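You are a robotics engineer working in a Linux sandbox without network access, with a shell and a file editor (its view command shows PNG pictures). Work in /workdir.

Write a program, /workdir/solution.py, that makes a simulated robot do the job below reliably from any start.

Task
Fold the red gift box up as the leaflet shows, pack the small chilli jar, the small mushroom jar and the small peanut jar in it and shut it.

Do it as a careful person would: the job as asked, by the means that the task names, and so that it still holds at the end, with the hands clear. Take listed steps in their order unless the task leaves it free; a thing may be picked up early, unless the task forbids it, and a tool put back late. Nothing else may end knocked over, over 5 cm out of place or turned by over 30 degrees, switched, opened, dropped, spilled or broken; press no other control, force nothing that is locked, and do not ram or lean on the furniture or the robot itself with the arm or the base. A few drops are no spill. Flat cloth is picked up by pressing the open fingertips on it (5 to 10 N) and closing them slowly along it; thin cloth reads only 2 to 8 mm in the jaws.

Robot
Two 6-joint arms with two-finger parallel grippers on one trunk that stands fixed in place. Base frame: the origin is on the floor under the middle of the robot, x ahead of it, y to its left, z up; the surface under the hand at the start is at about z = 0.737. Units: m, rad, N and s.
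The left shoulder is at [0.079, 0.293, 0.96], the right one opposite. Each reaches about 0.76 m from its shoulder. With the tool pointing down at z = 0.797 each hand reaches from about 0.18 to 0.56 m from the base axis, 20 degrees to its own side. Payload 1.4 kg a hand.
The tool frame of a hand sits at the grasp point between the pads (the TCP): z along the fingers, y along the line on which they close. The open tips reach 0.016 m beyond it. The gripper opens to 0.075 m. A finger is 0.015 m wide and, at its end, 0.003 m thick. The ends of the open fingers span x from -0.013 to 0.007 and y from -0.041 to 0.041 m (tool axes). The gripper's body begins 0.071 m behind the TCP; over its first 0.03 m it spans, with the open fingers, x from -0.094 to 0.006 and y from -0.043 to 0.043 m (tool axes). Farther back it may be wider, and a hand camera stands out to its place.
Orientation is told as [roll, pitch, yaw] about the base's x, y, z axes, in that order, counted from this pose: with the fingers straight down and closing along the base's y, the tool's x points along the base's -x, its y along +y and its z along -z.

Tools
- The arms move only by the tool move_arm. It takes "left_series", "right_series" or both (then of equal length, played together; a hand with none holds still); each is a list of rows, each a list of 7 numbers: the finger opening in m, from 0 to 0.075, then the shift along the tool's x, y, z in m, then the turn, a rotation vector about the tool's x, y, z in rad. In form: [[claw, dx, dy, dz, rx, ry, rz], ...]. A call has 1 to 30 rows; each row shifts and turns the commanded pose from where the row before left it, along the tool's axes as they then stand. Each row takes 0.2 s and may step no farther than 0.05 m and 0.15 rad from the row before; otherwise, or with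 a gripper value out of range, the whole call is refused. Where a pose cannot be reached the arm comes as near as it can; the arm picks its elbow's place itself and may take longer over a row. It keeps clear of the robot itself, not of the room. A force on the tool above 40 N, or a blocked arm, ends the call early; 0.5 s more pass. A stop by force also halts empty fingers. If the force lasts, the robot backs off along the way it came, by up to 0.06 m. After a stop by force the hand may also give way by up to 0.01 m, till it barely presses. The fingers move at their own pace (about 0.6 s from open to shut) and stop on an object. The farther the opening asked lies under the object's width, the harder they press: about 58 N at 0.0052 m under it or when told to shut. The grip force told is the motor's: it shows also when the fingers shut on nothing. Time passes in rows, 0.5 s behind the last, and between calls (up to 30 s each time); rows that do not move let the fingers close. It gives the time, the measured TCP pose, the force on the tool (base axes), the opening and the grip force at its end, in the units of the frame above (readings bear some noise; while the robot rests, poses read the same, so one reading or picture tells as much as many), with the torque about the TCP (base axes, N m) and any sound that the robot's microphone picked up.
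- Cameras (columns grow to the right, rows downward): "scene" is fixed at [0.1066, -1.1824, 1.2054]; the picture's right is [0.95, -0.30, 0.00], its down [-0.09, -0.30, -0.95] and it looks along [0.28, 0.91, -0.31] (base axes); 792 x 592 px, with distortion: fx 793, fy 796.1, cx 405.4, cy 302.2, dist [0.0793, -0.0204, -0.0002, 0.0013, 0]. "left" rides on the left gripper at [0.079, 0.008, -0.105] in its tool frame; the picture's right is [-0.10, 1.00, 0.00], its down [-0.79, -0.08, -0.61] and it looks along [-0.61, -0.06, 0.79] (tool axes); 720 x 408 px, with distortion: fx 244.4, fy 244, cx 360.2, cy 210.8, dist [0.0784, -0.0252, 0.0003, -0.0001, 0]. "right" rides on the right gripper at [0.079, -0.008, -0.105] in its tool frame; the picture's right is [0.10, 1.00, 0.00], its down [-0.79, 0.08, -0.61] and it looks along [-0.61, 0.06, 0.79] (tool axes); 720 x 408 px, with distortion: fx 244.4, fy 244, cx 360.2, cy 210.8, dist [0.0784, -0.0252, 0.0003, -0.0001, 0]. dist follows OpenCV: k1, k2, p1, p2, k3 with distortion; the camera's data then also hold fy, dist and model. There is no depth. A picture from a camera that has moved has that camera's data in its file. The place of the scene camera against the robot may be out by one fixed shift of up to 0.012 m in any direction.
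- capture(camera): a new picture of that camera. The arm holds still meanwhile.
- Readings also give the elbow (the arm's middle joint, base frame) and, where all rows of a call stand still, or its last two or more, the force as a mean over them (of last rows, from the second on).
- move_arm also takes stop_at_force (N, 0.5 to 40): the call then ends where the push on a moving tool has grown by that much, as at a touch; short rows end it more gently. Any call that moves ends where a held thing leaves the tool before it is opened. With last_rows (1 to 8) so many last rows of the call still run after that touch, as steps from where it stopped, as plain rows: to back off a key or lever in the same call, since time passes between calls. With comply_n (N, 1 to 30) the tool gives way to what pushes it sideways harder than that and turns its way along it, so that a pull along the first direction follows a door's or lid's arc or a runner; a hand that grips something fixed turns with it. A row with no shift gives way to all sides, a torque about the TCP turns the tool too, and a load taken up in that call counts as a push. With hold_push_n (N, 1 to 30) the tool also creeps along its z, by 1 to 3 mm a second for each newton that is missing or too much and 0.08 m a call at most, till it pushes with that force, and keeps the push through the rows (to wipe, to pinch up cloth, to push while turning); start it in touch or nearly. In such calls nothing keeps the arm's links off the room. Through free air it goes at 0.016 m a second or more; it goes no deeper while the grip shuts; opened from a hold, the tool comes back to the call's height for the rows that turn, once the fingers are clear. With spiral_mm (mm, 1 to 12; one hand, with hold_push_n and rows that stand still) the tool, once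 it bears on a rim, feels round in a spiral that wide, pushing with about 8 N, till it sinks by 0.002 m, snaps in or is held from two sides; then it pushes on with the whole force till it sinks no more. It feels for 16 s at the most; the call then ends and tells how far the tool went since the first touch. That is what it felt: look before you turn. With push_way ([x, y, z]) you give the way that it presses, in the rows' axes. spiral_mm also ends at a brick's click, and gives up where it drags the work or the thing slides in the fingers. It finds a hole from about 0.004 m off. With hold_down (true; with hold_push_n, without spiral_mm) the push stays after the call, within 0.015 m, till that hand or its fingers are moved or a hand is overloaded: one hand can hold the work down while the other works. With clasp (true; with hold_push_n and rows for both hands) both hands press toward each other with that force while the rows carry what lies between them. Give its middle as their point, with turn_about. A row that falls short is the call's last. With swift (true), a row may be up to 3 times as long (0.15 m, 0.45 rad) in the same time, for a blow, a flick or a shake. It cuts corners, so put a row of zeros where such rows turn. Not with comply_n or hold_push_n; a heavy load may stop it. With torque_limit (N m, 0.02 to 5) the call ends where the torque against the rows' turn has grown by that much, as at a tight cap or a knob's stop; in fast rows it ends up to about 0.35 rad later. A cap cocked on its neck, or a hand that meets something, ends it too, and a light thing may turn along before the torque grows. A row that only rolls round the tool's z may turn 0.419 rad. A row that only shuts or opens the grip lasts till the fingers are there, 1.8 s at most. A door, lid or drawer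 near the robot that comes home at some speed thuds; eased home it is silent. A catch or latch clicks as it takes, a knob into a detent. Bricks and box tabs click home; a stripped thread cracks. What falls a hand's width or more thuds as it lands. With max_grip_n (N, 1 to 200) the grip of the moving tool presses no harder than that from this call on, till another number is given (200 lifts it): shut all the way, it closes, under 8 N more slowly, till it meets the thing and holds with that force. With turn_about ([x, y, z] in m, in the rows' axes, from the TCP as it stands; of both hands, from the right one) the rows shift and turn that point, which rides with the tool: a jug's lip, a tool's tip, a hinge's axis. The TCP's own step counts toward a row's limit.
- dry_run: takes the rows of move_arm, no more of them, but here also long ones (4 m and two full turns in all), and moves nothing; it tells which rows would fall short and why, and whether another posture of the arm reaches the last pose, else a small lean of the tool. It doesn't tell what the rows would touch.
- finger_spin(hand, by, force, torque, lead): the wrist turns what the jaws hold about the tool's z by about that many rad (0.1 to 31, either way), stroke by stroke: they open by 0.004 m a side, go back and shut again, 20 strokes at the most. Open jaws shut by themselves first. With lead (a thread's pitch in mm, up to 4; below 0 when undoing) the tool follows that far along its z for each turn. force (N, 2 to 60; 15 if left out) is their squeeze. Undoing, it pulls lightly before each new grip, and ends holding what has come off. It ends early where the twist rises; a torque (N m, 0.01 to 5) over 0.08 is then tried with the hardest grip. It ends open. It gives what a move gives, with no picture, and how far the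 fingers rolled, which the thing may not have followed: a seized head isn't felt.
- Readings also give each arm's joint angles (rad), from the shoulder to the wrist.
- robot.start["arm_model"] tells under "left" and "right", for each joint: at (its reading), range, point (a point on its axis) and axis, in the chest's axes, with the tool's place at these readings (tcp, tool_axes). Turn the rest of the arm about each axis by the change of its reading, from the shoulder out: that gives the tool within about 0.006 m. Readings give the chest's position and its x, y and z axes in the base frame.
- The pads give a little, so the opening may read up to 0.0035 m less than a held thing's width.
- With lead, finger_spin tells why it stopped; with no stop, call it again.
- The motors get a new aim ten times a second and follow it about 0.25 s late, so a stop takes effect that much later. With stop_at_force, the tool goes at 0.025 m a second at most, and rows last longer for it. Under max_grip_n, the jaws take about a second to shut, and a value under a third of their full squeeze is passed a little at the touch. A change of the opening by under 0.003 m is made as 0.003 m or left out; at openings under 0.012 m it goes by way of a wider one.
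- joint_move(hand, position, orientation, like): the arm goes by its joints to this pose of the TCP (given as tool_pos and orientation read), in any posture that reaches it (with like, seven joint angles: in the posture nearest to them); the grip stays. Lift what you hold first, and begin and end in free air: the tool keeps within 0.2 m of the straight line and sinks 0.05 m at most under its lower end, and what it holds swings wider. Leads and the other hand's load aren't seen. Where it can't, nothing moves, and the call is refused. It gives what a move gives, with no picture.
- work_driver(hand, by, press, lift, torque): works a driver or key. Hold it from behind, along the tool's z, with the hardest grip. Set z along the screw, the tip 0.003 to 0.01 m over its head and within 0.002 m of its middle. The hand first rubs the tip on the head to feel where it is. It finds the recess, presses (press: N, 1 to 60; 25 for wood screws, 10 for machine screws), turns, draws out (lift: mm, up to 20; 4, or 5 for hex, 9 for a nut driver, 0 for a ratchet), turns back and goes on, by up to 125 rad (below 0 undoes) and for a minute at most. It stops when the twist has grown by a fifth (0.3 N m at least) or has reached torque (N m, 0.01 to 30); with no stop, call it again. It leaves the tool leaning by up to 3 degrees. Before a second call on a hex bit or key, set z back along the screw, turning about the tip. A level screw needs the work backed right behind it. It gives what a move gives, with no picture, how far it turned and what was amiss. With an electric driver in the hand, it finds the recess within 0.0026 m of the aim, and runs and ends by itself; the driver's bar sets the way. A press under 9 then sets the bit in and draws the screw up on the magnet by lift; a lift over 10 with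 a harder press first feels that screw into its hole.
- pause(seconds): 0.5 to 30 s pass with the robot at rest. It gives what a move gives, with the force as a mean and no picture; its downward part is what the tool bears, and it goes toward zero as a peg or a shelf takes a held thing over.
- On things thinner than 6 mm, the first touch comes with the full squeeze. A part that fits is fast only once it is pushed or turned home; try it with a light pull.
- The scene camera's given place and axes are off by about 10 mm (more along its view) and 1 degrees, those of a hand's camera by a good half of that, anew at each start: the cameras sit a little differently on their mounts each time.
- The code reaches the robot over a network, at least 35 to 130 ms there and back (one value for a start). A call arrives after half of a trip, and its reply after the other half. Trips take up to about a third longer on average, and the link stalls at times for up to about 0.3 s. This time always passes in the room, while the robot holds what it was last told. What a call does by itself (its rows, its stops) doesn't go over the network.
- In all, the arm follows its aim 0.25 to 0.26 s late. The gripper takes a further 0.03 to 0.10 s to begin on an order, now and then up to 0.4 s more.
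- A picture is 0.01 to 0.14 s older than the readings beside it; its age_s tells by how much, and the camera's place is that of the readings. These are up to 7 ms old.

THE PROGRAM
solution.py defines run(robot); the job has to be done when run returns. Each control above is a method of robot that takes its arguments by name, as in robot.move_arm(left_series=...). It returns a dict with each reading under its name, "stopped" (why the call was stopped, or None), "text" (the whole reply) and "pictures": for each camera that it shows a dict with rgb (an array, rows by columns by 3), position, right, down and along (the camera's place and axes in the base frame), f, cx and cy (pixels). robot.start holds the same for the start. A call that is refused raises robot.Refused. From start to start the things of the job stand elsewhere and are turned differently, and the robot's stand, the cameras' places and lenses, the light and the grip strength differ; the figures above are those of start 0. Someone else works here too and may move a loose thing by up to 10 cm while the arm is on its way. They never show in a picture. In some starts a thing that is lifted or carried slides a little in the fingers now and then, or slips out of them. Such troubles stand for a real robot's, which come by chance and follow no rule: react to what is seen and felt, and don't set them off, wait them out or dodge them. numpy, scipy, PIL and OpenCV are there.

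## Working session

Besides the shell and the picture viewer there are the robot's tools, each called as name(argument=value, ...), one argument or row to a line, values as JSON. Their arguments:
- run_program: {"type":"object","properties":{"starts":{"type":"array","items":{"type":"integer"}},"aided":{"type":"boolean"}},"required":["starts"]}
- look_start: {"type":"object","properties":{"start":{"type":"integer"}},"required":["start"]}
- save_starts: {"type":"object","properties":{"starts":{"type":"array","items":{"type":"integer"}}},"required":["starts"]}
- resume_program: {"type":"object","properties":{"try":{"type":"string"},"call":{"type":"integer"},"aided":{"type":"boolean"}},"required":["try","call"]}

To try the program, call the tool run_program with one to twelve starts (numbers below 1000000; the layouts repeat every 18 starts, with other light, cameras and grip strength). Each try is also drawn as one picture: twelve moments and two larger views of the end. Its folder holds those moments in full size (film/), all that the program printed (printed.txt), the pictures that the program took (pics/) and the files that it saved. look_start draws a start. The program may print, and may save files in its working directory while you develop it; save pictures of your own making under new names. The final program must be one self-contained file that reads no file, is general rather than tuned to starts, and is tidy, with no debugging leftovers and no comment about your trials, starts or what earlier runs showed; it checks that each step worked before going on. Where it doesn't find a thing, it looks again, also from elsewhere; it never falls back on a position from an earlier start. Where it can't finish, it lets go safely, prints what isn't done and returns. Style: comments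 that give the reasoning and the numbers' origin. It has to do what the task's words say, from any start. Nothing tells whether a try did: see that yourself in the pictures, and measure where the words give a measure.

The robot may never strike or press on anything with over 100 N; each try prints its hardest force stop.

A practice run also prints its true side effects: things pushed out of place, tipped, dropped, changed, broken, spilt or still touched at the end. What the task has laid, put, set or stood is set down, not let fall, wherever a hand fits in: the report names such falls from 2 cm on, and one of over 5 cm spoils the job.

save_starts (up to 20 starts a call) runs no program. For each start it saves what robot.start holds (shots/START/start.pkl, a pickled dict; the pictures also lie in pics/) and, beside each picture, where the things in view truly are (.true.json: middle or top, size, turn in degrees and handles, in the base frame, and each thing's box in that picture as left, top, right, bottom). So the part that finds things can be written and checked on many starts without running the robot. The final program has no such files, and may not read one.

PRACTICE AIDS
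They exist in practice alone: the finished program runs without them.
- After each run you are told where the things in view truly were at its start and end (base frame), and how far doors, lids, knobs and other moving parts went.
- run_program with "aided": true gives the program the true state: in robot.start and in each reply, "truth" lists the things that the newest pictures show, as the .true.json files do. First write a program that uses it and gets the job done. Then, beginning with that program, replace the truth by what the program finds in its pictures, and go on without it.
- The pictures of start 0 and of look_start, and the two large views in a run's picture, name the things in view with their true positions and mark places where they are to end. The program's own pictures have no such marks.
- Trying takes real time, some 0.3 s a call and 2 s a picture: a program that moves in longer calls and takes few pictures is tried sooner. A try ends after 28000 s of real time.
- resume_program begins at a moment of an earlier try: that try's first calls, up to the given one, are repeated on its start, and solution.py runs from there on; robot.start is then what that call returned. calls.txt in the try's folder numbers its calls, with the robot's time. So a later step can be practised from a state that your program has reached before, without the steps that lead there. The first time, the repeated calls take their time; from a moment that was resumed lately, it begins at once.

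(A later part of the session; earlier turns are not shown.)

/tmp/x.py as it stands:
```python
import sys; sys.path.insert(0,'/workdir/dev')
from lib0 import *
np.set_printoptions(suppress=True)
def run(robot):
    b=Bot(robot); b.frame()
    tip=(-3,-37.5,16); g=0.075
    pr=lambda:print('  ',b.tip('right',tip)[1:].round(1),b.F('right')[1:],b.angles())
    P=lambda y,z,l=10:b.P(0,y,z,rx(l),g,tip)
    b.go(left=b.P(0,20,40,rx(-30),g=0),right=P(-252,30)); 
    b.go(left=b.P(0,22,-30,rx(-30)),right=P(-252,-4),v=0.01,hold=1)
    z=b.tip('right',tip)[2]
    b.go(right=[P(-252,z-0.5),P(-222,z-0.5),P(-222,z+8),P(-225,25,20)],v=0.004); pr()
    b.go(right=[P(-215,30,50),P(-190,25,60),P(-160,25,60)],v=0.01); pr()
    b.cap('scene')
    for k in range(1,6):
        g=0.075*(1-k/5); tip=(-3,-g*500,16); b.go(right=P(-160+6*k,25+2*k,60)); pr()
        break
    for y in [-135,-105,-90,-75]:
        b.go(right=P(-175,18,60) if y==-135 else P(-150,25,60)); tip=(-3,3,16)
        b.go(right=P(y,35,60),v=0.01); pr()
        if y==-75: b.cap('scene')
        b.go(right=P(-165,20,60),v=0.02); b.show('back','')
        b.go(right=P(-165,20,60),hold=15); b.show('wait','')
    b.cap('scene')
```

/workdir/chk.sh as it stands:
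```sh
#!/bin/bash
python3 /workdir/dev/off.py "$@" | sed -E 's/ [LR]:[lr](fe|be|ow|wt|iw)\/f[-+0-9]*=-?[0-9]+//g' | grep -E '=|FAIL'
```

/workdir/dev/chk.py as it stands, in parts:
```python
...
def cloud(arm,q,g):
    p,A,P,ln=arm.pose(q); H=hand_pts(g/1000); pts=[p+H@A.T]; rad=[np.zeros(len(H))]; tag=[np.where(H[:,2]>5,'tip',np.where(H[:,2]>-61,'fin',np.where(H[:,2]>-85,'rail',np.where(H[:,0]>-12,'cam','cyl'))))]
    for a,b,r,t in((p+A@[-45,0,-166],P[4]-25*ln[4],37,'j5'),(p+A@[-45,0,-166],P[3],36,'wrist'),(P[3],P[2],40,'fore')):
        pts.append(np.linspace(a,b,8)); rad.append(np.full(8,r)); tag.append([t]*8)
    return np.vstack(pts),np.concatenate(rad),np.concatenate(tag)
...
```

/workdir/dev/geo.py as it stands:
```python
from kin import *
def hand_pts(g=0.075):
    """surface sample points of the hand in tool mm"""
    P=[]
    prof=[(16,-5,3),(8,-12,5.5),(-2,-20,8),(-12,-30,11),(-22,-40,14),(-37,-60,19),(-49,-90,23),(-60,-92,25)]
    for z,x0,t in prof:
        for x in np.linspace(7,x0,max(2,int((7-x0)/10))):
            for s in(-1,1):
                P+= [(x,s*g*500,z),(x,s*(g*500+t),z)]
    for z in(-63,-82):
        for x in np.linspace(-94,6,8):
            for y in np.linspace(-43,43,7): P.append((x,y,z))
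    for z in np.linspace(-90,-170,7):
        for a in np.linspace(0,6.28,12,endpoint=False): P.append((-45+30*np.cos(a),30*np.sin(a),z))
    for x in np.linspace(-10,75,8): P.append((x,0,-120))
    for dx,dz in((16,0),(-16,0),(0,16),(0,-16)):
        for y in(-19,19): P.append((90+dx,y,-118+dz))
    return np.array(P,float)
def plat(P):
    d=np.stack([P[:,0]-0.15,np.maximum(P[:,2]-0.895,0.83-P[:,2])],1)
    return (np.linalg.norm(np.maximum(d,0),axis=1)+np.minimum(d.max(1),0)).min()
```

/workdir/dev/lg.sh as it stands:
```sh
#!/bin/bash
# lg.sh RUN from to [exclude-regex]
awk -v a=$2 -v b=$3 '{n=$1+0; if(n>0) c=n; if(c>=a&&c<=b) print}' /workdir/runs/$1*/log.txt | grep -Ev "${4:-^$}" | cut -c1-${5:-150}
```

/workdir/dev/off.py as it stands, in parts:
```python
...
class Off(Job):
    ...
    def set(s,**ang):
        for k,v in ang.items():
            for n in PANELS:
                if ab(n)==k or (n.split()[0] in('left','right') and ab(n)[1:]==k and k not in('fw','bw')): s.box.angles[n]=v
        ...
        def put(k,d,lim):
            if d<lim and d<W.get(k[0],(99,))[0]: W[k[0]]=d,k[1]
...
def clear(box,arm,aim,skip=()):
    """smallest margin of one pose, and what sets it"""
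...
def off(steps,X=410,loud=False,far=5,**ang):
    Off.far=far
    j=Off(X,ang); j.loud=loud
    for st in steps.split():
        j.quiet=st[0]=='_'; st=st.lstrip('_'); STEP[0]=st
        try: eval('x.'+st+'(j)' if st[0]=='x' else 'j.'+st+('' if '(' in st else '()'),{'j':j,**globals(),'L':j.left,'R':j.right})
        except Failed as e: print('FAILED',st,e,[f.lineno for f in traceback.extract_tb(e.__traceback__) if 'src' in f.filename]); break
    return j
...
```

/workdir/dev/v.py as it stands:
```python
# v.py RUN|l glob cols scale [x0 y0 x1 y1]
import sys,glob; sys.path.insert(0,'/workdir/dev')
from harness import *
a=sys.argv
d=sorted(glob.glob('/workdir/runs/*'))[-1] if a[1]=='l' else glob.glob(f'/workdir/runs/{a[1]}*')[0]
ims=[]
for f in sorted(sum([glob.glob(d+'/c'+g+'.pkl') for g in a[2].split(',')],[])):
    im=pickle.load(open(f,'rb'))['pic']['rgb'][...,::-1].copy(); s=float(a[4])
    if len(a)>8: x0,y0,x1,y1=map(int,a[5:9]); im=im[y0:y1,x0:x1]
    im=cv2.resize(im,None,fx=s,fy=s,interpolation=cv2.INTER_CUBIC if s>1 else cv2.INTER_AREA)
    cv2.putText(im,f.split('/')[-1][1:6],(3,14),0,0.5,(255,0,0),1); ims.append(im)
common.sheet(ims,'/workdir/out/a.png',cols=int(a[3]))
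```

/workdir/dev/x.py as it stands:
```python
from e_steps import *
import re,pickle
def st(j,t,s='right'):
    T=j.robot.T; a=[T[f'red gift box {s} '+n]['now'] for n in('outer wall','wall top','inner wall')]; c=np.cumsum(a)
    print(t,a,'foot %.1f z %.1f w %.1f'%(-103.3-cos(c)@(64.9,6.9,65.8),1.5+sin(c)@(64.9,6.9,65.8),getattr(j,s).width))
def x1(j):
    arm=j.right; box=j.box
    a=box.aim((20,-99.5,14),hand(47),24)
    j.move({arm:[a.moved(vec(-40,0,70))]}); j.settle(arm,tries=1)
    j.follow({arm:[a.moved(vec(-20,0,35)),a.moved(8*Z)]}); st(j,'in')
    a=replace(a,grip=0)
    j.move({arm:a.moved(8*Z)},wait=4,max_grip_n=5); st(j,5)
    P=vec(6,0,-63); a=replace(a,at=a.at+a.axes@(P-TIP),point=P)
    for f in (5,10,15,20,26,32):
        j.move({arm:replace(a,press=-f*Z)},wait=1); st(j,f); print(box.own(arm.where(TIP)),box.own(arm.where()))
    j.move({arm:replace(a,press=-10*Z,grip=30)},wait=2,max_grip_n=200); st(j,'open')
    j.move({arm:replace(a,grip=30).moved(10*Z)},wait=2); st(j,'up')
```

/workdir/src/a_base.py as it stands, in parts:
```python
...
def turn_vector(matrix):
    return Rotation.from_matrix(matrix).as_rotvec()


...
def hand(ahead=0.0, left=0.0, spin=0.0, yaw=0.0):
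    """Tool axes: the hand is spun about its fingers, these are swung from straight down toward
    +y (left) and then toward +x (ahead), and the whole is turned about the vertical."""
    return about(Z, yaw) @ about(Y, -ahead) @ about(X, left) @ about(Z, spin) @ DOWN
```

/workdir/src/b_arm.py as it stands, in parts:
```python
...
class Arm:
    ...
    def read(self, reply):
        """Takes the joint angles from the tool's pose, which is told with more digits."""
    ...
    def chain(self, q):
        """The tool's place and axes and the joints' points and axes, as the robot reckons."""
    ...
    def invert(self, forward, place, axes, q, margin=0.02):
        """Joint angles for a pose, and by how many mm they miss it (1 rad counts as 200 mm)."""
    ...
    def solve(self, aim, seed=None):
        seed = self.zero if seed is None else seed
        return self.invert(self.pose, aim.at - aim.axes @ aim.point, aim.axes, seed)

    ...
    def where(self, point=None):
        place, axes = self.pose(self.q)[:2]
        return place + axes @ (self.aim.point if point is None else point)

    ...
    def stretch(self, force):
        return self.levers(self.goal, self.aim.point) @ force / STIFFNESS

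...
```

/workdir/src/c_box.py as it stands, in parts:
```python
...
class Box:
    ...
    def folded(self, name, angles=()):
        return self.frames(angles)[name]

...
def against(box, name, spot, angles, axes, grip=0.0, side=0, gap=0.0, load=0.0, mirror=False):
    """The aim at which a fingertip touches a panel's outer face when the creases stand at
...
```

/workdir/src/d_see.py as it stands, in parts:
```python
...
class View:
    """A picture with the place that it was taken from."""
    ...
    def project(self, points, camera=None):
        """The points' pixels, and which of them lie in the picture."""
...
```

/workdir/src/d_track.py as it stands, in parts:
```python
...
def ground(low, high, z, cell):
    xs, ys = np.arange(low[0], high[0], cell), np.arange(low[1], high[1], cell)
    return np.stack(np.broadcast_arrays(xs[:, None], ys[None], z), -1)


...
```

```bash
cd /workdir && dev/lg.sh 081_start10 199 236; echo; dev/lg.sh 081_start10 415 436; echo; dev/lg.sh 081_start3 384 458; grep gauge runs/081_start10/log.txt
```

```text
199 track (363,-1,0) e(-0.2,-1.0,-0.2) bw=28 rbe=27/27 0.6s
206 back 33 Le(0,-2,-0)F(0,1,-27) Re(1,-0,-0)F(0,1,1) bw=36 lfe=3 low=4 lwt=2 rlw=3 box(0,2,4,0,7)
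207 back 62 Re(3,0,0)F(-1,0,1) bw=44 lwt=4 liw=4 row=-2 box(-0,5,11,0,13)
208 back 85 Re(6,-2,2)F(-3,1,0) bw=72 lbe=-4
209 back 105 Re(-14,3,-1)F(0,1,-0) bw=26 lfe=1 lbe=-1 low=-0 lwt=-0 liw=0 row=0 rlw=1 box(-2,1,0,-0,0)
210 back 122 Re(-3,-0,-3)F(0,0,-0)
211 back 137 Re(-0,-1,-2)F(0,1,-1)
213 set
218 track (360,-1,-0) e(-1.4,0.2,-0.4) bw=26 rbe=26/27 1.0s
218 == crease the back wall t=360/267 bw=26 box(1,-0,0,0,0)
225 back 30 Le(-0,-1,-0)F(-0,0,-28) Re(16,-22,7)F(-0,7,-1) bw=30 lfe=4 lbe=2 low=5 lwt=2 rlw=-4 box(1,0,3,0,7)
226 back 62 Re(-11,13,-4)F(-1,1,1) bw=49 lfe=2 lbe=-0 lwt=5 liw=5 row=-3 rlw=8 box(1,4,12,0,14)
227 back 85 Re(-0,6,-2)F(-2,-1,1) bw=69 low=2 rlw=4 box(-13,2,14,-3,13)
228 back 105 Re(4,-1,-1)F(-3,-0,1) bw=90 l=3 low=-0 lwt=0 liw=0 row=1 box(-22,-3,1,-5,0)
229 back 122 Re(2,1,9)F(-3,1,-2) bw=107 l=6 low=2 row=-7 box(-22,-3,1,-5,2)
230 back 137 Re(-9,0,-1)F(-1,0,-2) bw=130 rbe=4 row=-2 rwt=2
231 set bw=125 l=4 box(-22,-3,0,-5,0)
236 track (337,-4,-5) e(-0.9,-0.6,0.1) bw=60 rbe=16/15 0.9s
236 == fold the front wall t=396/296 bw=125 l=1 low=0 rbe=15 row=0 rlw=5 box(1,1,0,-0,0)

415 track (361,4,-1) e(0.4,1.9,-0.4) fw=88/86 bw=85/84 lfe=87/90 lbe=90/90 rfe=88 rbe=90 rwt=21 0.5s
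418 raise Re(-3,2,4)F(1,1,-0) row=1 rwt=21 riw=3
419 raise Re(0,2,-1)F(1,1,0) row=12 rwt=30 riw=7 box(-0,-2,0,1,0)
420 raise Re(3,-1,-1)F(0,1,-0) row=34 rwt=35 riw=8
421 raise Re(2,-1,3)F(2,4,-4) row=58 rwt=37
422 raise Re(1,1,-1)F(0,2,-2) row=82
423 roll 55.4 55.1 Re(0,-3,-1)F(-0,1,-1) rfe=90 rbe=90 row=90 rwt=56 riw=14
424 roll 58.0 58.1 Re(0,-3,1)F(0,1,-3) rwt=86
425 roll 49.7 49.5 Re(5,-2,3)F(1,2,-4) rwt=87 riw=38
426 roll 41.7 40.6 Re(5,-1,5)F(0,1,-3) riw=57
427 roll 39.0 37.6 Re(5,-0,5)F(-0,1,-3) riw=69
    ## 428 move_arm 572.4 stopped in row 7 (right hand): the held thing left the tool; the commanded pose is now the measured one
431 roll 18.5 Re(7,1,5)F(-0,1,-4) rwt=69 riw=107 box(3,-2,0,1,1)
432 seat shut 8.9 Re(-3,-2,-0)F(2,1,-3) rwt=71 riw=109
433 seat 8.9 Re(-5,-0,5)F(4,1,-18)
434 seat 8.9 Re(-7,-1,2)F(4,1,-28) rwt=72
435 fail the tabs of the right wall did not click home right_side:320 fold_side:302 Le(1,-2,-0)F(-2,1,-14) Re(-4,0,5)F(4,1,-21) fw=87 bw=84 rfe=90 rbe
stopped before fails 436 854

384 track (362,8,0) e(0.7,1.7,-0.3) fw=86/86 bw=85/85 lfe=89/90 lbe=90/90 rfe=89 rbe=88 rwt=19 0.4s
387 raise Re(-0,1,2)F(-0,1,-0) row=1 rwt=21 riw=1
388 raise Re(-0,3,-0)F(-0,-0,1) row=13 rwt=32 riw=5
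389 raise Re(0,-2,-4)F(0,1,-0) row=33 rwt=36
390 raise Re(-1,2,1)F(-1,-2,3) row=60 riw=7
391 raise Re(1,-1,0)F(-1,-1,2) row=81
392 roll 55.4 54.3 Re(1,-4,-1)F(-1,0,-0) rfe=90 rbe=90 row=90 rwt=57 riw=12
393 roll 58.0 57.4 Re(0,-4,1)F(0,1,-3) rwt=89
394 roll 49.7 49.8 Re(5,-1,4)F(0,1,-3) rwt=93 riw=30
395 roll 41.7 42.2 Re(5,1,4)F(-0,1,-3) riw=50
396 roll 39.0 37.6 Re(6,1,5)F(-1,1,-3) riw=63
397 roll 19.4 Re(8,4,6)F(-0,1,-5) rwt=69 riw=105
398 seat shut 9.1 Re(-4,-1,-1)F(2,0,-2) riw=111
    ## heard: click, click
399 seat 9.1 Re(-4,1,4)F(2,-1,-14) rwt=84 riw=97
400 seat 9.1 Re(-7,2,-0)F(2,-1,-24) rwt=90 riw=90
407 track (361,6,2) e(-1.1,-1.7,0.1) fw=89/87 bw=86/86 lfe=91/88 lbe=91/89 0.4s
407 == fold the left wall t=801/555 fw=87 bw=86 lfe=88 row=90 rwt=90 riw=90 box(1,2,0,-0,0)
414 down Le(2,0,1)F(-0,-0,-2)
415 push Le(2,5,1)F(-0,-6,-2)
416 pry 7 Le(0,0,-1)F(0,-5,3) low=2
417 pry 18 Le(-0,1,-0)F(-0,-5,2) low=4 lwt=6 liw=5
418 pry 68 Le(-2,-0,-5)F(0,-3,2) low=11 lwt=42 liw=14
422 track (360,5,2) e(-2.1,-3.3,0.1) fw=90/87 bw=86/87 lfe=91 lbe=91 lwt=16 0.5s
425 raise Le(-2,2,1)F(0,-2,-1) low=1 lwt=19 liw=2 box(3,3,0,0,0)
426 raise Le(1,-3,-0)F(0,-2,-0) low=15 lwt=28 liw=6
427 raise Le(-0,1,-2)F(1,-3,-2) low=39
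428 raise Le(-1,-1,3)F(1,-3,-2) low=66
429 raise Le(1,1,1)F(3,-4,-4) low=86
430 roll 55.4 54.3 Le(-1,9,-4)F(3,-5,-7) lfe=90 low=90 lwt=59 liw=12
431 roll 58.0 57.8 Le(-2,7,-3)F(2,-3,-6) lwt=94
432 roll 49.7 49.8 Le(3,3,4)F(2,-2,-4) lwt=99 liw=24
433 roll 41.7 42.2 Le(3,2,5)F(0,-1,-2) liw=42
434 roll 39.0 37.2 Le(5,3,5)F(-1,-1,-1) liw=57
    ## 435 move_arm 595.3 stopped in row 7 (left hand): the held thing left the tool; the commanded pose is now the measured one
438 roll 18.2 Le(3,1,-0)F(-1,-2,-3) lwt=69 liw=109 box(5,2,0,-1,1)
439 seat shut 9.1 Le(-5,2,-4)F(1,0,1) lwt=71
    ## heard: click, click
440 seat 9.5 Le(-4,1,4)F(3,-0,-16) bw=88 lwt=91 liw=89
441 seat 9.5 Le(-5,3,1)F(2,-0,-26)
443 seat shut 9.1 Le(-3,0,4)F(3,-0,-19) Re(-1,0,-3)F(-1,-1,3)
444 seat 9.5 Re(-1,2,3)F(0,-1,-12) box(7,1,0,-1,1)
445 seat 9.5 Re(-3,3,1)F(0,-1,-22)
452 track (368,8,1) e(0.9,2.5,-0.0) fw=89/89 bw=89/89 0.3s
458 track (370,6,1) e(0.2,0.5,-0.4) 0.3s
458 == pack the jars t=958/625 fw=89 bw=89 low=90 lwt=89 liw=90 box(-0,-1,0,0,0)
gauge [-17.1   6.7   3. ] 0.7
gauge [-16.5   5.1   3.5] 0.8
```

```bash
cd /workdir && ls runs/081_start17 | grep -E 'c1[56]' | tr '\n' ' '; dev/lg.sh 081_start17 135 190; python3 dev/v.py 081_start17 '161*' 1 1; cat dev/off.py | head -60
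```

```text
c155_left_crease-back-wall.pkl c156_right_crease-back-wall.pkl c161_scene_crease-back-wall.pkl c168_left_crease-back-wall.pkl c169_right_crease-back-wall.pkl 140 track (271,-3,1) e(-1.0,-0.6,0.1) bw=31 rbe=27/28 0.7s
140 == crease the back wall t=286/204 bw=32 rbe=28 box(1,1,0,-0,0)
152 slid Le(-1,2,1)F(4,1,-9) Re(5,-3,1)F(1,3,-8) box(-3,1,0,1,0)
156 track (366,0,1) e(-0.5,-0.5,0.1) bw=29 rbe=26/28 0.6s
    ## 160 move_arm 231.6 stopped in row 9 (right hand): the arm was blocked; the commanded pose is now the measured one
160 fail a move ended early: stopped in row 9 (right hand): the arm was blocked; the commanded pose is now the measured one flip_back:107 fly:304 move
169 track (366,-1,1) e(-1.2,0.1,0.1) bw=29 l=0 rbe=27/28 0.6s
169 == crease the back wall t=327/242
176 back 33 Le(-1,-1,1)F(1,-0,-29) Re(-3,2,-1)F(1,0,1) bw=38 lfe=3 low=4 lwt=2 rlw=4 box(1,1,3,-0,7)
177 back 62 Re(3,-0,0)F(-1,0,1) bw=44 lfe=2 lwt=5 liw=5 row=-2 box(1,4,11,-0,14)
178 back 85 Re(8,-2,0)F(-3,0,0) bw=78 lbe=-4 rlw=1
179 back 105 Re(1,-4,-0)F(-3,2,-0) bw=106 l=4 lbe=-2 low=2 lwt=0 liw=0 row=-7 box(-2,-0,0,-1,3)
180 back 122 Re(-6,2,2)F(-2,2,-1) bw=124 l=7 rbe=12
181 back 137 Re(-4,2,4)F(-1,2,-3) bw=135 low=0 rbe=-0 row=-0 box(-2,-0,0,-1,0)
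182 set
187 track (364,-2,1) e(-0.7,0.4,-0.0) bw=64 l=2 rbe=10/12 0.6s
187 == fold the front wall t=363/270 bw=135 l=7 rbe=12 box(1,-0,0,0,0)
"""offline path check: off('steps',X,**angles)"""
from chk import *
import chk,traceback,x
from e_steps import *
_G2={n:g[(np.round(g[:,0]-g[:,0].min())%6==0)&(np.round(g[:,1]-g[:,1].min())%6==0)] for n,g in chk._G.items()}
for n,p in PANELS.items():
    c=np.vstack([p.corners,p.corners[:1]]); e=np.vstack([np.linspace(a,b,int(np.linalg.norm(a-b)/3)+2) for a,b in zip(c[:-1],c[1:])]); _G2[n]=np.vstack([_G2[n],np.c_[e,np.full(len(e),1.5)]])
LOW=[]; STEP=['']
class Off(Job):
    near=-1.0; far=5; loud=False
    def __init__(s,X,ang):
        s.left,s.right=s.arms=[Arm(chk._st,'left'),Arm(chk._st,'right')]; s.box=Box(X,0,740,0); s.heard=''; s.doubted=np.zeros(3); s.worked=set(); s.rounds=[0,0]; s.flat_x=X; s.overview=[]; s.jars={n:vec(*p,740) for n,p in dict(chilli=(612,275),mushroom=(612,188),peanut=(385,-405)).items()}
        import f_jars; f_jars.find_jar=lambda v,n,*a:s.jars[n]; f_jars.is_bare=lambda v,p:p[1]<s.edge; s.edge=300
        s.set(**ang); s.quiet=True; s.rest(); s.quiet=False
    def set(s,**ang):
        for k,v in ang.items():
            for n in PANELS:
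                if ab(n)==k or (n.split()[0] in('left','right') and ab(n)[1:]==k and k not in('fw','bw')): s.box.angles[n]=v
    def settle(s,*a,**k): return 0
    def track(s,e=(),*a): s.box.angles.update(e); return 0
    def look(s,*a): return []
    def check_hold(s,a): a.width=45
    def pinch(s,*arms): s.move({arm: replace(arm.aim, grip=0) for arm in arms})
    def seat_side(s,a): s.set(**{a.name[0]+k:90 for k in('ow','wt','iw')}); super().seat_side(a); s.heard='click'
    def snap(s,*a,**k): pass
    def sync(s): pass
    def note(s,tag): print('  .',tag) if s.loud else 0
    def move(s,aims,step=30,straight=True,wait=0,**o):
        P={}
        for arm,w in aims.items():
            P[arm]=[]
            for aim in w if isinstance(w,list) else [w]:
                b=arm.aim; arm.trim=np.zeros(6); arm.told=arm.goal; st=arm.stretch; arm.stretch=lambda f:np.zeros(6)
                try: path=arm.plan(aim,8 if straight else 20,straight)
                finally: del arm.stretch
                lead=arm.stretch(aim.load+(0 if aim.press is None else aim.press)); rest=s.box.angles
                for n,v in b.folds.items(): rest[n]=max(rest[n],.57*(v-14))
                for i,(q,g) in enumerate(path):
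                    k=(i+1)/len(path); P[arm].append((q,g,q+k*lead,{n:(1-k)*b.folds.get(n,rest[n])+k*aim.folds.get(n,rest[n]) for n in {*b.folds,*aim.folds}}))
                arm.q=arm.motors=arm.goal; arm.grip=arm.width=aim.grip
        if s.quiet: return
        W={}
        def put(k,d,lim):
            if d<lim and d<W.get(k[0],(99,))[0]: W[k[0]]=d,k[1]
        N=max(map(len,P.values()))
        for i in range(N):
            now={a:P[a][min(int(i*len(P[a])/N+.999),len(P[a])-1)] if a in P else (a.goal,a.grip,a.goal+a.stretch(a.aim.load+(0 if a.aim.press is None else a.aim.press)),a.aim.folds) for a in s.arms}
            ang={}; [ang.update({n:max(v,s.box.angles[n]-3) if 'wall' in n and 'inner' not in n or 'ear' in n else v for n,v in v[3].items()}) for v in now.values()]; C=[];K=[]
            Ws={n:s.box.world(_G2[n]@Q.T+sh) for n in PANELS for Q,sh in [s.box.folded(n,ang)]}
            for arm,(q,g,qc,_) in now.items():
                h=arm.name[0].upper(); Pt,r,t=cloud(arm,q,g); LOW.append((STEP[0],np.c_[Pt,r][Pt[:,2]-r<740+52])); C.append((Pt,r,t)); K.append(cloud(arm,qc,g)); p,A=arm.pose(q)[:2]
                m=np.degrees(np.minimum(np.minimum(q,qc)-arm.limits[0],arm.limits[1]-np.maximum(q,qc))); put((h+':J',m.argmin()+1),m.min(),3)
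                for PP in (Pt,K[-1][0]):
                    d=np.stack([PP[:,0]-150,np.maximum(PP[:,2]-895,830-PP[:,2])],1); d=np.linalg.norm(np.maximum(d,0),axis=1)+np.minimum(d.max(1),0)-r; put((h+':plat',t[d.argmin()]),d.min(),25)
                d=np.where(t=='tip',99,Pt[:,2]-r-740); put((h+':table',t[d.argmin()]),d.min(),2)
                for n,Wn in Ws.items():
                    if np.linalg.norm(Wn.mean(0)-p)>330: continue
                    T=(Wn-p)@A; d,k=sdf(T,g); j=d.argmin(); d,k=d[j],k[j]
                    if k=='fin': k='f%s%.0f'%('+-'[int(T[j,1]<0)] if g>5 else '',16-T[j,2])
                    big=r>0; dd=np.linalg.norm(Pt[big][:,None]-Wn[::3],axis=2).min(1)-r[big]
```

View /workdir/out/a.png

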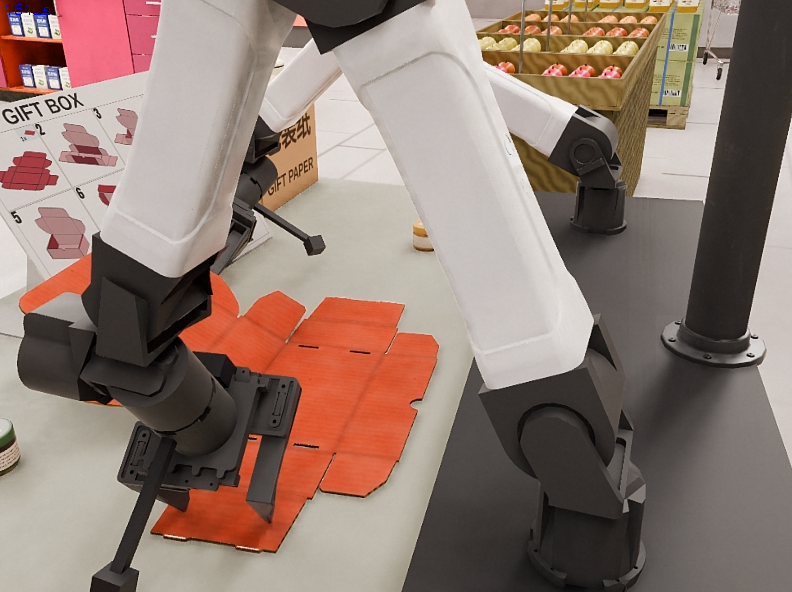

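```bash
cd /workdir && cat dev/t_lay.py | head -40; python3 dev/v.py 081_start17 '155*,156*' 1 1.3; sed -n 60,90p dev/off.py
```

```text
from off import *
import io,contextlib,re
for i in range(18):
    T=common.truth(i); x,y,th,z=common.boxpose(T); j=Off(300,{}); j.box=Box(x*1e3,y*1e3,740,np.degrees(th)); j.edge=300 if i in(1,9,11,16,4) else 450
    j.jars={n:vec(*(np.array(T[f'small {n} jar']['centre'][:2])*1e3),740) for n in LID_COLOURS}; j.flat_x=np.clip(j.box.world(OUTLINE)[:, 0].max() - 328, 272, 300)
    o=io.StringIO(); j0=j1=dict(j.jars); err=''
    with contextlib.redirect_stdout(o):
      try:
        while any(map(in_the_way,j.jars.values())): j.clear_table()
        j1=dict(j.jars); j.rest(); j.slide(j.flat_x,(20,-135))
        j.box=Box(370,0,740,0); j.set(bw=90,fw=89,fe=90,be=90,ow=90,wt=90,iw=90); j.box.locked={'front wall'}
        while j.jars: j.pack()
      except Exception as e: err=repr(e)+str([(f.name,f.lineno) for f in traceback.extract_tb(e.__traceback__)][1:3])
    W={}
    for l in o.getvalue().split('\n'):
        for k,v in re.findall(r'(\S+)=(-?\d+)',l):
            k=l.split()[0]+' '+re.sub(r'f[-+]*\d+$','f',k)
            if int(v)<(18 if 'plat' in k else 40 if 'arms' in k or 'cmd' in k else 2) and not re.search('slide.*/f',k): W[k]=min(W.get(k,99),int(v))
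    print(i,[(j0[n][:2].astype(int).tolist(),j1[n][:2].astype(int).tolist()) for n in j0 if j0[n] is not j1[n]],err,W)
                    big=r>0; dd=np.linalg.norm(Pt[big][:,None]-Wn[::3],axis=2).min(1)-r[big]
                    if dd.min()<d: d,k=dd.min(),t[big][dd.argmin()]
                    if g<1 and k[0]=='f' and abs(T[j,1])<2.5 and abs(s.box.axes@s.box.folded(n,ang)[0][:,2]@A[:,1])>.99: continue
                    put((h+':'+ab(n),k),d-1.5,s.near if k[0]=='f' and k[1]!='o' and (arm.aim.load.any() and n in arm.aim.folds or arm.aim.press is not None) else s.far)
            for nm,((Pa,r,t),(Q,u,v)) in (('arms',C),('cmd',K)):
                d=np.linalg.norm(Pa[::2,None]-Q[::2],axis=2)-r[::2,None]-u[::2]; a,b=np.unravel_index(d.argmin(),d.shape); put((nm,t[2*a]+'/'+v[2*b]),d.min(),45 if r[2*a]+u[2*b]>0 else 25)
        fr=[f for f in traceback.extract_stack() if f.filename.endswith(('steps.py','x.py')) or '/src/f_' in f.filename or '/src/g_' in f.filename or f.name in('slide','off','<module>')][-1]
        old=getattr(s,'old',{}); s.old={k:round(v[0]) for k,v in W.items()}; W={k:v for k,v in W.items() if old.get(k)!=round(v[0])}
        if W: print(f'{fr.name}:{fr.lineno}',{ab(n):round(v) for a in aims for n,v in a.aim.folds.items()} or '',*[f'{k}/{w}={d:.0f}' for k,(d,w) in W.items()])
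def clear(box,arm,aim,skip=()):
    """smallest margin of one pose, and what sets it"""
    q,e=arm.solve(aim)
    if e>1: return -99,'reach'
    Pt,r,t=cloud(arm,q,aim.grip); p,A=arm.pose(q)[:2]; m=np.degrees(np.minimum(q-arm.limits[0],arm.limits[1]-q)); o=[(m.min()*2,'J%d'%(m.argmin()+1))]
    d=np.stack([Pt[:,0]-150,np.maximum(Pt[:,2]-895,830-Pt[:,2])],1); d=np.linalg.norm(np.maximum(d,0),axis=1)+np.minimum(d.max(1),0)-r; o.append((d.min()-15,'pl'))
    d=np.where(t=='tip',99,Pt[:,2]-r-740); o.append((d.min(),'T'+t[d.argmin()][:2]))
    for n in PANELS:
        if ab(n) in skip: continue
        Q,sh=box.folded(n,aim.folds); Wn=box.world(_G2[n]@Q.T+sh); d,k=sdf((Wn-p)@A,aim.grip); big=r>0
        o.append((min(d.min(),(np.linalg.norm(Pt[big][:,None]-Wn[::3],axis=2).min(1)-r[big]).min())-1.5,ab(n)))
    return min(o)
def apart(aL,aR):
    (Pa,r,t),(Q,u,v)=[cloud(a,a.solve(m)[0],m.grip) for a,m in((L,aL),(R,aR))]
    return (np.linalg.norm(Pa[::2,None]-Q[::2],axis=2)-r[::2,None]-u[::2]).min()
def off(steps,X=410,loud=False,far=5,**ang):
    Off.far=far
    j=Off(X,ang); j.loud=loud
    for st in steps.split():
        j.quiet=st[0]=='_'; st=st.lstrip('_'); STEP[0]=st
        try: eval('x.'+st+'(j)' if st[0]=='x' else 'j.'+st+('' if '(' in st else '()'),{'j':j,**globals(),'L':j.left,'R':j.right})
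        except Failed as e: print('FAILED',st,e,[f.lineno for f in traceback.extract_tb(e.__traceback__) if 'src' in f.filename]); break
```

View /workdir/out/a.png

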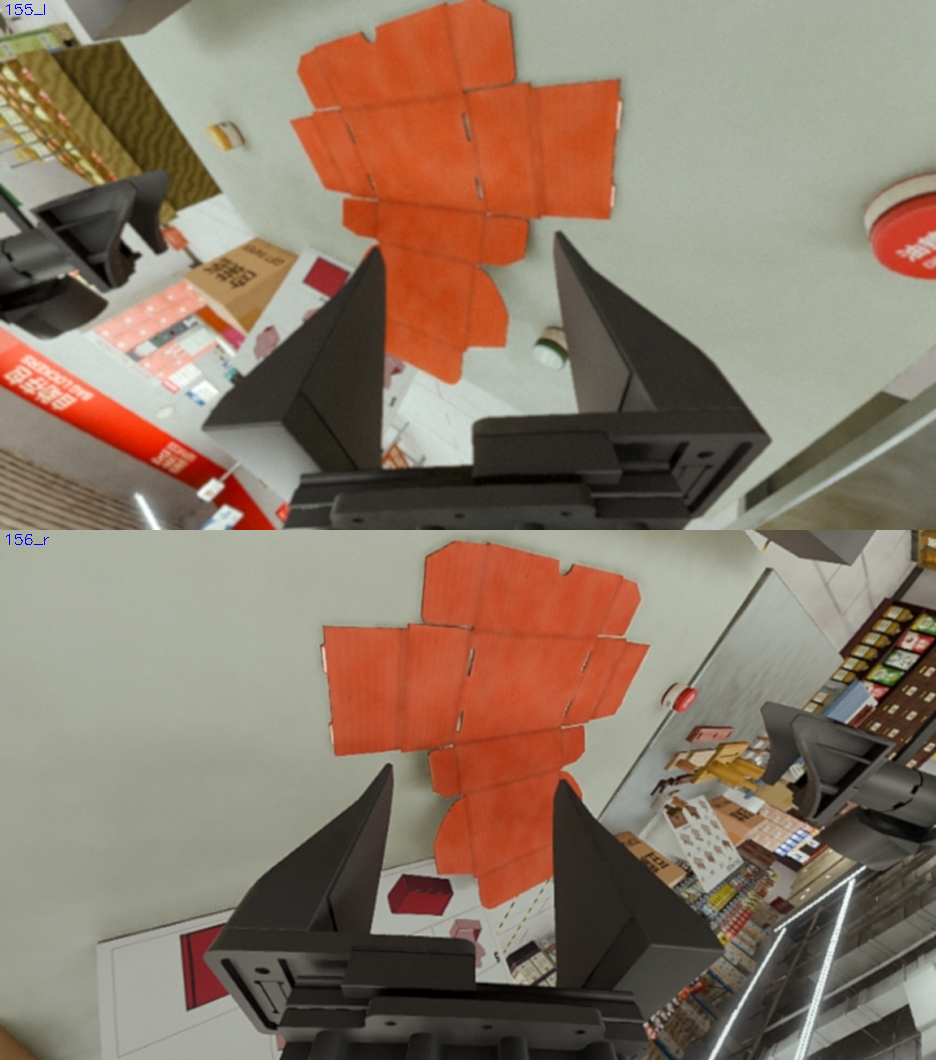

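```bash
cd /workdir/dev && cat > t_bp.py <<'E'
import sys,pickle,glob; sys.path[:0]=['/workdir/src','/workdir/dev']
from e_steps import *
np.set_printoptions(suppress=True,precision=0)
def load(p):
    run,n=p.split('/'); d=pickle.load(open(glob.glob(f'/workdir/runs/{run}/c{n}*')[0],'rb')); return d,View(d['pic'],d['arm'])
def ray(v,px):
    K=np.array([[v.focal[0],0,v.middle[0]],[0,v.focal[1],v.middle[1]],Z]); u=cv2.undistortPoints(np.array([[px]],float),K,np.array(v.distortion))[0,0]; return v.camera[1]@np.r_[u,1]
def bp(v,px,z):
    r=ray(v,px); return v.camera[0]+r*(z-v.camera[0][2])/r[2]
if __name__=='__main__':
    d,v=load(sys.argv[1]); z=d['box'].origin[2]
    for a in sys.argv[2:]: print(bp(v,eval(a),z))
E
python3 t_bp.py 081_start17/156 75,315 338,255 200,285; python3 - <<'E'
import sys; sys.path[:0]=['/workdir/src','/workdir/dev']
from off import *
j=Off(366,dict(bw=29))
box=j.box
aim=against(box,'lid',(61.5+132,-180),{'back wall':29,'lid':0},hand(30,69),gap=16)
q=j.right.solve(aim)[0]; P,r,t=cloud(j.right,q,0)
for k in set(t):
    m=t==k; s=P[m,0]+r[m]-0.27*(P[m,2]-740); i=s.argmax(); print(k,(P[m][i]-[0,0,740]).round(),r[m][i],s[i].round())
E
```

```text
[ 583. -441.  741.]
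[658. -80. 741.]
[ 604. -325.  741.]
fore [ 540. -348.  198.] 40.0 526.0
rail [ 641. -269.   85.] 0.0 618.0
j5 [ 621. -356.  144.] 37.0 619.0
fin [ 631. -249.   95.] 0.0 605.0
tip [ 565. -189.   52.] 0.0 551.0
cam [ 538. -307.   95.] 0.0 512.0
wrist [ 560. -350.  127.] 36.0 562.0
cyl [ 603. -284.  104.] 0.0 575.0
```

```bash
cd /workdir/dev && python3 - <<'E'
from off import *
for X0 in (262,300):
  j=Off(X0,{}); box=j.box
  for wall in (74,85,95,105):
    o=[]
    for ear in (30,40,52):
      for yaw in (20,32,45):
        folds={'back wall':wall,'right back ear':ear}
        own,shift=box.folded('right back ear',folds)
        aim=box.aim(own@vec(96,-131,1.5)+shift,own@hand(0,90,0,yaw),0,TIP,folds=folds)
        c=clear(box,j.right,aim,('rbe',)); o.append(f'{ear}/{yaw}:{c[0]:.0f}{c[1]}')
    print(X0,wall,*o)
E
```

```text
262 74 30/20:6Tca 30/32:-1rlw 30/45:-10rlw 40/20:11riw 40/32:6rlw 40/45:-10rlw 52/20:7J3 52/32:3pl 52/45:-7rlw
262 85 30/20:-10Tca 30/32:-1rlw 30/45:-10rlw 40/20:-99reach 40/32:6rlw 40/45:-10rlw 52/20:-99reach 52/32:8J3 52/45:-7rlw
262 95 30/20:-99reach 30/32:-1rlw 30/45:-10rlw 40/20:-99reach 40/32:-99reach 40/45:-10rlw 52/20:-99reach 52/32:-99reach 52/45:-7rlw
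262 105 30/20:-99reach 30/32:-99reach 30/45:-10rlw 40/20:-99reach 40/32:-99reach 40/45:-99reach 52/20:-99reach 52/32:-99reach 52/45:-99reach
300 74 30/20:6Tca 30/32:-1rlw 30/45:-10rlw 40/20:11riw 40/32:6rlw 40/45:-10rlw 52/20:19riw 52/32:17rlw 52/45:-7rlw
300 85 30/20:-10Tca 30/32:-1rlw 30/45:-10rlw 40/20:-8riw 40/32:6rlw 40/45:-10rlw 52/20:-99reach 52/32:17rlw 52/45:-7rlw
300 95 30/20:-99reach 30/32:-1rlw 30/45:-10rlw 40/20:-99reach 40/32:1pl 40/45:-10rlw 52/20:-99reach 52/32:-14pl 52/45:-7rlw
300 105 30/20:-99reach 30/32:-99reach 30/45:-10rlw 40/20:-99reach 40/32:-99reach 40/45:-10rlw 52/20:-99reach 52/32:-99reach 52/45:-7rlw
```

```bash
cd /workdir/dev && cat > t_top.py <<'E'
"""top-down mosaics: t_top.py RUN/NNN ..."""
from t_bp import *
ims=[]
for p in sys.argv[1:]:
    d,v=load(p); z=d['box'].origin[2] if d['box'] else 743
    g=ground((100,-600),(900,600),z,3)[::-1,::-1]; px,w=v.project(g); im=cv2.remap(v.rgb,px.astype(np.float32),None,cv2.INTER_LINEAR)*w[...,None].astype(np.uint8)
    for x in range(200,900,100): im[(900-x)//3,::4]=(0,0,255) if x!=600 else (0,255,0)
    for y in range(-500,600,100): im[::4,(600-y)//3]=(0,0,255) if y else (0,255,0)
    cv2.putText(im,p,(2,12),0,.4,(255,255,0)); ims.append(im)
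while len(ims)%3: ims.append(ims[0]*0)
cv2.imwrite('/workdir/out/a.png',np.vstack([np.hstack(ims[i:i+3]) for i in range(0,len(ims),3)])[...,::-1])
E
python3 t_top.py 080_start2/006 080_start5/006 081_start17/006 081_start3/006 080_start0/006 081_start1/005
```

```text
(no output)
```

View /workdir/out/a.png

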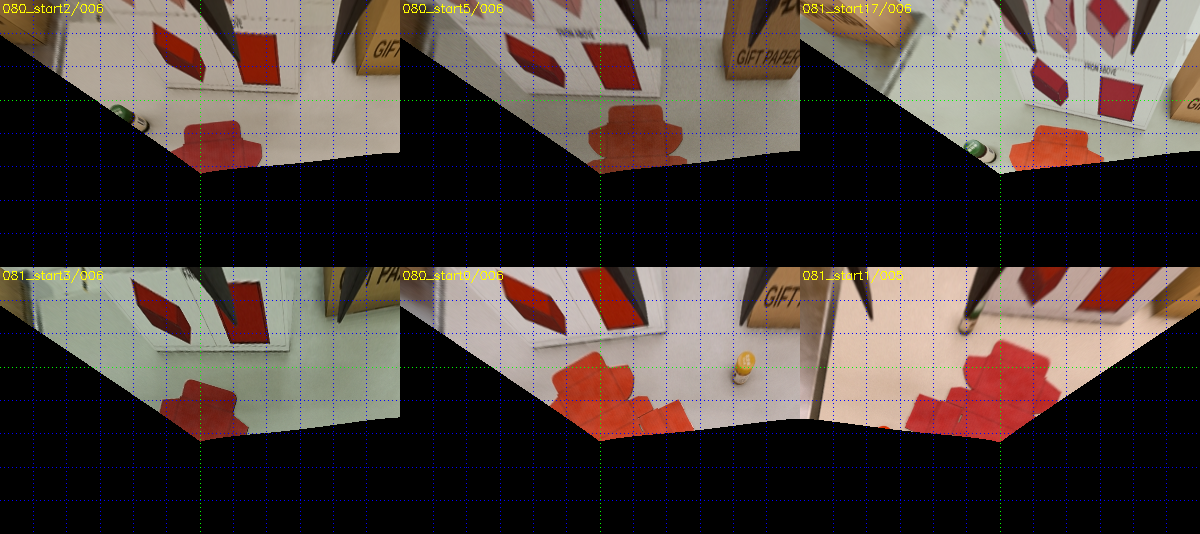

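```bash
cd /workdir && python3 - <<'E'
p='dev/off.py'; s=open(p).read()
s=s.replace("""                d=np.where(t=='tip',99,Pt[:,2]-r-740); put((h+':table'""","""                d=np.where(Pt[:,2]<1040,leaf(Pt)-r,99); put((h+':LEAF',t[d.argmin()]),d.min(),15)
                d=np.where(t=='tip',99,Pt[:,2]-r-740); put((h+':table'""")
s=s.replace("            for arm,(q,g,qc,_) in now.items():","            put(('LEAF','flap'),leaf(Ws['flap']).min(),15)\n            for arm,(q,g,qc,_) in now.items():")
s=s.replace("LOW=[]; STEP","def leaf(P): return 640-0.15*np.abs(P[:,1])+0.3*(P[:,2]-740)-P[:,0]\nLOW=[]; STEP")
open(p,'w').write(s)
E
time ./chk.sh "raise_back flip_back raise_front fold_ears(R) fold_ears(L) set(bw=44,fw=61) right_side left_side crease_wings squeeze_wing(L) squeeze_wing(R) crease_flap tuck" X=285 far=0 | grep -oE '^[a-z_]+:[0-9]+ |[LR:]*LEAF[^ ]*|[LR]:plat[^ ]*|FAIL.*' | tr '\n' ' ' | sed -E 's/([a-z_]+:[0-9]+ )/\n\1/g' | grep -E 'LEAF|plat|FAIL'
```

```text
slide:130  LEAF/flap=12 
flip_back:107  R:LEAF/j5=-37 
flip_back:108  R:LEAF/j5=-34 
flip_back:108  R:LEAF/j5=-27 
flip_back:111  LEAF/flap=15 R:LEAF/rail=-10 
flip_back:111  R:LEAF/rail=13 
flip_back:116  R:LEAF/j5=11 
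real	0m39.873s
user	0m37.447s
sys	0m1.785s
```

```bash
cd /workdir/dev && sed -n 1,45p chk.py | cut -c1-220; ls ../runs/081_start{1,17,3,10}/s3*.pkl
```

```text
import sys; sys.path[:0]=['/workdir/src','/workdir/dev']
from d_see import *
import common
from geo import hand_pts
from scipy.spatial import cKDTree
np.set_printoptions(suppress=True,precision=1,linewidth=200)
_st=common.start(12); L,R=Arm(_st,'left'),Arm(_st,'right')
def ab(n): return ''.join(w[0] for w in n.split())
def cloud(arm,q,g):
    p,A,P,ln=arm.pose(q); H=hand_pts(g/1000); pts=[p+H@A.T]; rad=[np.zeros(len(H))]; tag=[np.where(H[:,2]>5,'tip',np.where(H[:,2]>-61,'fin',np.where(H[:,2]>-85,'rail',np.where(H[:,0]>-12,'cam','cyl'))))]
    for a,b,r,t in((p+A@[-45,0,-166],P[4]-25*ln[4],37,'j5'),(p+A@[-45,0,-166],P[3],36,'wrist'),(P[3],P[2],40,'fore')):
        pts.append(np.linspace(a,b,8)); rad.append(np.full(8,r)); tag.append([t]*8)
    return np.vstack(pts),np.concatenate(rad),np.concatenate(tag)
_G={}
for n,p in PANELS.items():
    lo,hi=p.corners.min(0),p.corners.max(0); g=np.stack(np.meshgrid(np.arange(lo[0],hi[0]+1,3),np.arange(lo[1],hi[1]+1,3)),-1).reshape(-1,2); g=g[inside(p.corners,g,.5)]; _G[n]=np.c_[g,np.full(len(g),1.5)]
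def sdf(T,g):
    """signed distance (approx) of tool-frame points to the hand, and part names"""
    x,y,z=T[:,0],np.abs(T[:,1]),T[:,2]
    def bx(*d): d=np.stack(d,1); return np.linalg.norm(np.maximum(d,0),axis=1)+np.minimum(d.max(1),0)
    zs=[-63,-49,-37,-22,-2,16]; x0=np.interp(z,zs,[-92,-90,-60,-40,-20,-5]); t=np.interp(z,zs,[25,23,19,14,8,3])
    D=np.stack([bx(x-7,(x0-x)*.7,g/2-y,(y-g/2-t)*.95,z-16,-63-z),bx(x-6,-94-x,y-43,z+63,-82-z),bx(np.hypot(x+45,y)-30,z+82,-175-z),bx(x-101,-15-x,y-np.where(x>72,19,10),np.abs(z+119)-np.where(x>72,15,5))],1)
    return D.min(1),np.array(['fin','rail','cyl','cam'])[D.argmin(1)]
def check(box,aims,tag='',near=8,**ang):
    for k,v in ang.items():
        for n in PANELS:
            if ab(n)==k or (n.split()[0] in('left','right') and ab(n)[1:]==k and k not in('fw','bw')): box.angles[n]=v
    out=[tag]; C={}; K={}
    for arm,aim in aims.items():
        q,e=arm.solve(aim); arm.goal=q; arm.aim=aim; qc=q+arm.stretch(aim.load+(0 if aim.press is None else aim.press))
        m=np.degrees(np.minimum(np.minimum(q,qc)-arm.limits[0],arm.limits[1]-np.maximum(q,qc)))
        s=f'{arm.name[0].upper()}:'+(f'MISS{e:.0f} ' if e>1 else '')+f'J{m.argmin()+1}={m.min():.0f}'
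        P,r,t=C[arm]=cloud(arm,q,aim.grip); p,A=arm.pose(q)[:2]
        d=np.stack([P[:,0]-150,np.maximum(P[:,2]-895,830-P[:,2])],1); d=np.linalg.norm(np.maximum(d,0),axis=1)+np.minimum(d.max(1),0)-r
        P2=(K.setdefault(arm,cloud(arm,qc,aim.grip)))[0]; d2=np.stack([P2[:,0]-150,np.maximum(P2[:,2]-895,830-P2[:,2])],1); d=np.minimum(d,np.linalg.norm(np.maximum(d2,0),axis=1)+np.minimum(d2.max(1),0)-r)
        if d.min()<35: s+=f' plat/{t[d.argmin()]}={d.min():.0f}'
        d=np.where(t=='tip',99,P[:,2]-r-box.origin[2])
        if d.min()<5: s+=f' table/{t[d.argmin()]}={d.min():.0f}'
        for n in PANELS:
            Q,sh=box.folded(n); W=box.world(_G[n]@Q.T+sh); d,k=sdf((W-p)@A,aim.grip); i=d.argmin(); d,k=d[i],k[i]
            if k=='fin': k+='@%.0f'%(16-((W[i]-p)@A)[2])
            big=r>0; dd=cKDTree(W).query(P[big])[0]-r[big]
            if dd.min()<d: d,k=dd.min(),t[big][dd.argmin()]
            if d<near: s+=f' {ab(n)}/{k}={d:.0f}'
        out.append(s)
../runs/081_start1/s308.pkl
../runs/081_start10/s307.pkl
../runs/081_start10/s338.pkl
../runs/081_start10/s369.pkl
../runs/081_start17/s315.pkl
../runs/081_start17/s38.pkl
../runs/081_start3/s304.pkl
../runs/081_start3/s335.pkl
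```

```bash
cd /workdir/dev && python3 - <<'E'
from off import *
import pickle
for f in ('081_start1/s308','081_start17/s315','081_start10/s369','081_start3/s335'):
    d=pickle.load(open(f'../runs/{f}.pkl','rb')); box,arm=d['box'],d['left']
    folds={'front wall':61,'right front ear':90}; own,shift=box.folded('right front ear',folds)
    aim=box.aim(own@vec(-123.2,-120,1.5)+shift,hand(50),30,PALM,press=-10*Z,mirror=True)
    q=arm.solve(aim)[0]; arm.goal=q; arm.aim=aim; qc=q+arm.stretch(aim.press)
    arm.pose=lambda q,e=None,a=arm:a.chain(q)
    for qq in (q,qc):
        P,r,t=cloud(arm,qq,30); o=[]
        for k in ('cam','wrist','fore'):
            m=t==k; dd=np.stack([P[m,0]-150,np.maximum(P[m,2]-895,830-P[m,2])],1); dd=np.linalg.norm(np.maximum(dd,0),axis=1)-r[m]; i=dd.argmin(); o.append(f'{k}{P[m][i].round()}={dd[i]:.0f}')
        print(f,box.origin.round(),*o)
E
grep -n "meet" -r ../runs/*/log.txt | cut -c1-260 | head
```

```text
081_start1/s308 [361.   0. 747.] cam[171.  80. 796.]=39 wrist[227. 108. 936.]=51 fore[205. 132. 977.]=59
081_start1/s308 [361.   0. 747.] cam[150. 141. 791.]=39 wrist[219. 117. 922.]=38 fore[201. 137. 967.]=49
081_start17/s315 [362.  -0. 741.] cam[169.  75. 791.]=43 wrist[227. 107. 929.]=48 fore[205. 131. 971.]=54
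081_start17/s315 [362.  -0. 741.] cam[147. 136. 785.]=45 wrist[216. 120. 925.]=36 fore[202. 135. 962.]=44
081_start10/s369 [360.  -2. 747.] cam[185.  54. 801.]=46 wrist[229.  99. 941.]=55 fore[204. 127. 978.]=59
081_start10/s369 [360.  -2. 747.] cam[162.  77. 788.]=44 wrist[221. 108. 926.]=42 fore[201. 131. 968.]=49
081_start3/s335 [360.   3. 741.] cam[182. 110. 786.]=54 wrist[231. 114. 936.]=55 fore[213. 133. 969.]=57
081_start3/s335 [360.   3. 741.] cam[158. 133. 780.]=51 wrist[224. 122. 923.]=43 fore[209. 138. 959.]=47
../runs/081_start1/log.txt:105:327 fail a move ended early: left hand out of reach, approached as far as the arm can: row 3 (row 3: the arm would meet the robot's body; short by 0.023 m and  right_side:319 draw_front:226 move:247 play:279 Le(2,-2,1)F(2,-1,-14)
../runs/081_start1/log.txt:106:332 fail a move ended early: left hand out of reach, approached as far as the arm can: row 3 (row 3: the arm would meet the robot's body; short by 0.023 m and  right_side:319 draw_front:226 move:247 play:279 Le(17,-1,-12)F(-21,2,
../runs/081_start17/log.txt:105:336 fail a move ended early: left hand out of reach, approached as far as the arm can: row 3 (row 3: the arm would meet the robot's body; short by 0.018 m and  right_side:319 draw_front:226 move:247 play:279 Le(1,-0,1)F(1,-0,-12
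```

```bash
cd /workdir && cat > solution.py <<'E'
import sys; sys.path[:0]=['/workdir/src','/workdir/dev']
import re
from e_steps import *
from chk import cloud
def run(robot):
    arm=Arm(robot.start,'left'); arm.pose=lambda q,e=None:arm.chain(q); p0,A0=arm.chain(arm.q)[:2]
    for y in (100,):
      for pitch,z in ((50,740),(50,770),(50,800),(50,830),(50,870),(50,910),(35,740),(35,770),(20,750),(0,750),(0,790),(0,815),(62,740),(70,760)):
        A=hand(pitch); x0=420 if pitch>40 else 340
        p=vec(x0,y,z); rows=[np.r_[0.03,A0.T@(p-p0)/1e3,turn_vector(A0.T@A)].tolist()]+[np.r_[0.03,A.T@vec(-5,0,0)/1e3,0,0,0].tolist()]*29
        r=robot.dry_run(left_series=rows); m=re.search(r'row (\d+)[^;\n]*',r['text'])
        if not m: print(pitch,z,'ok'); continue
        p[0]-=5*(int(m.group(1))-1); q=arm.invert(arm.chain,p,A,arm.zero)[0]; P,rr,t=cloud(arm,q,30); c=P[t=='cam']; c=c[c[:,0].argmin()]
        mm=t=='wrist'; dd=np.linalg.norm(np.maximum(np.stack([P[mm,0]-150,P[mm,2]-895],1),0),axis=1)-rr[mm]
        print(pitch,z,p[0],m.group(0)[-22:],'cam',c.round(),'wrist',dd.min().round())
E
```

```text
(no output)
```

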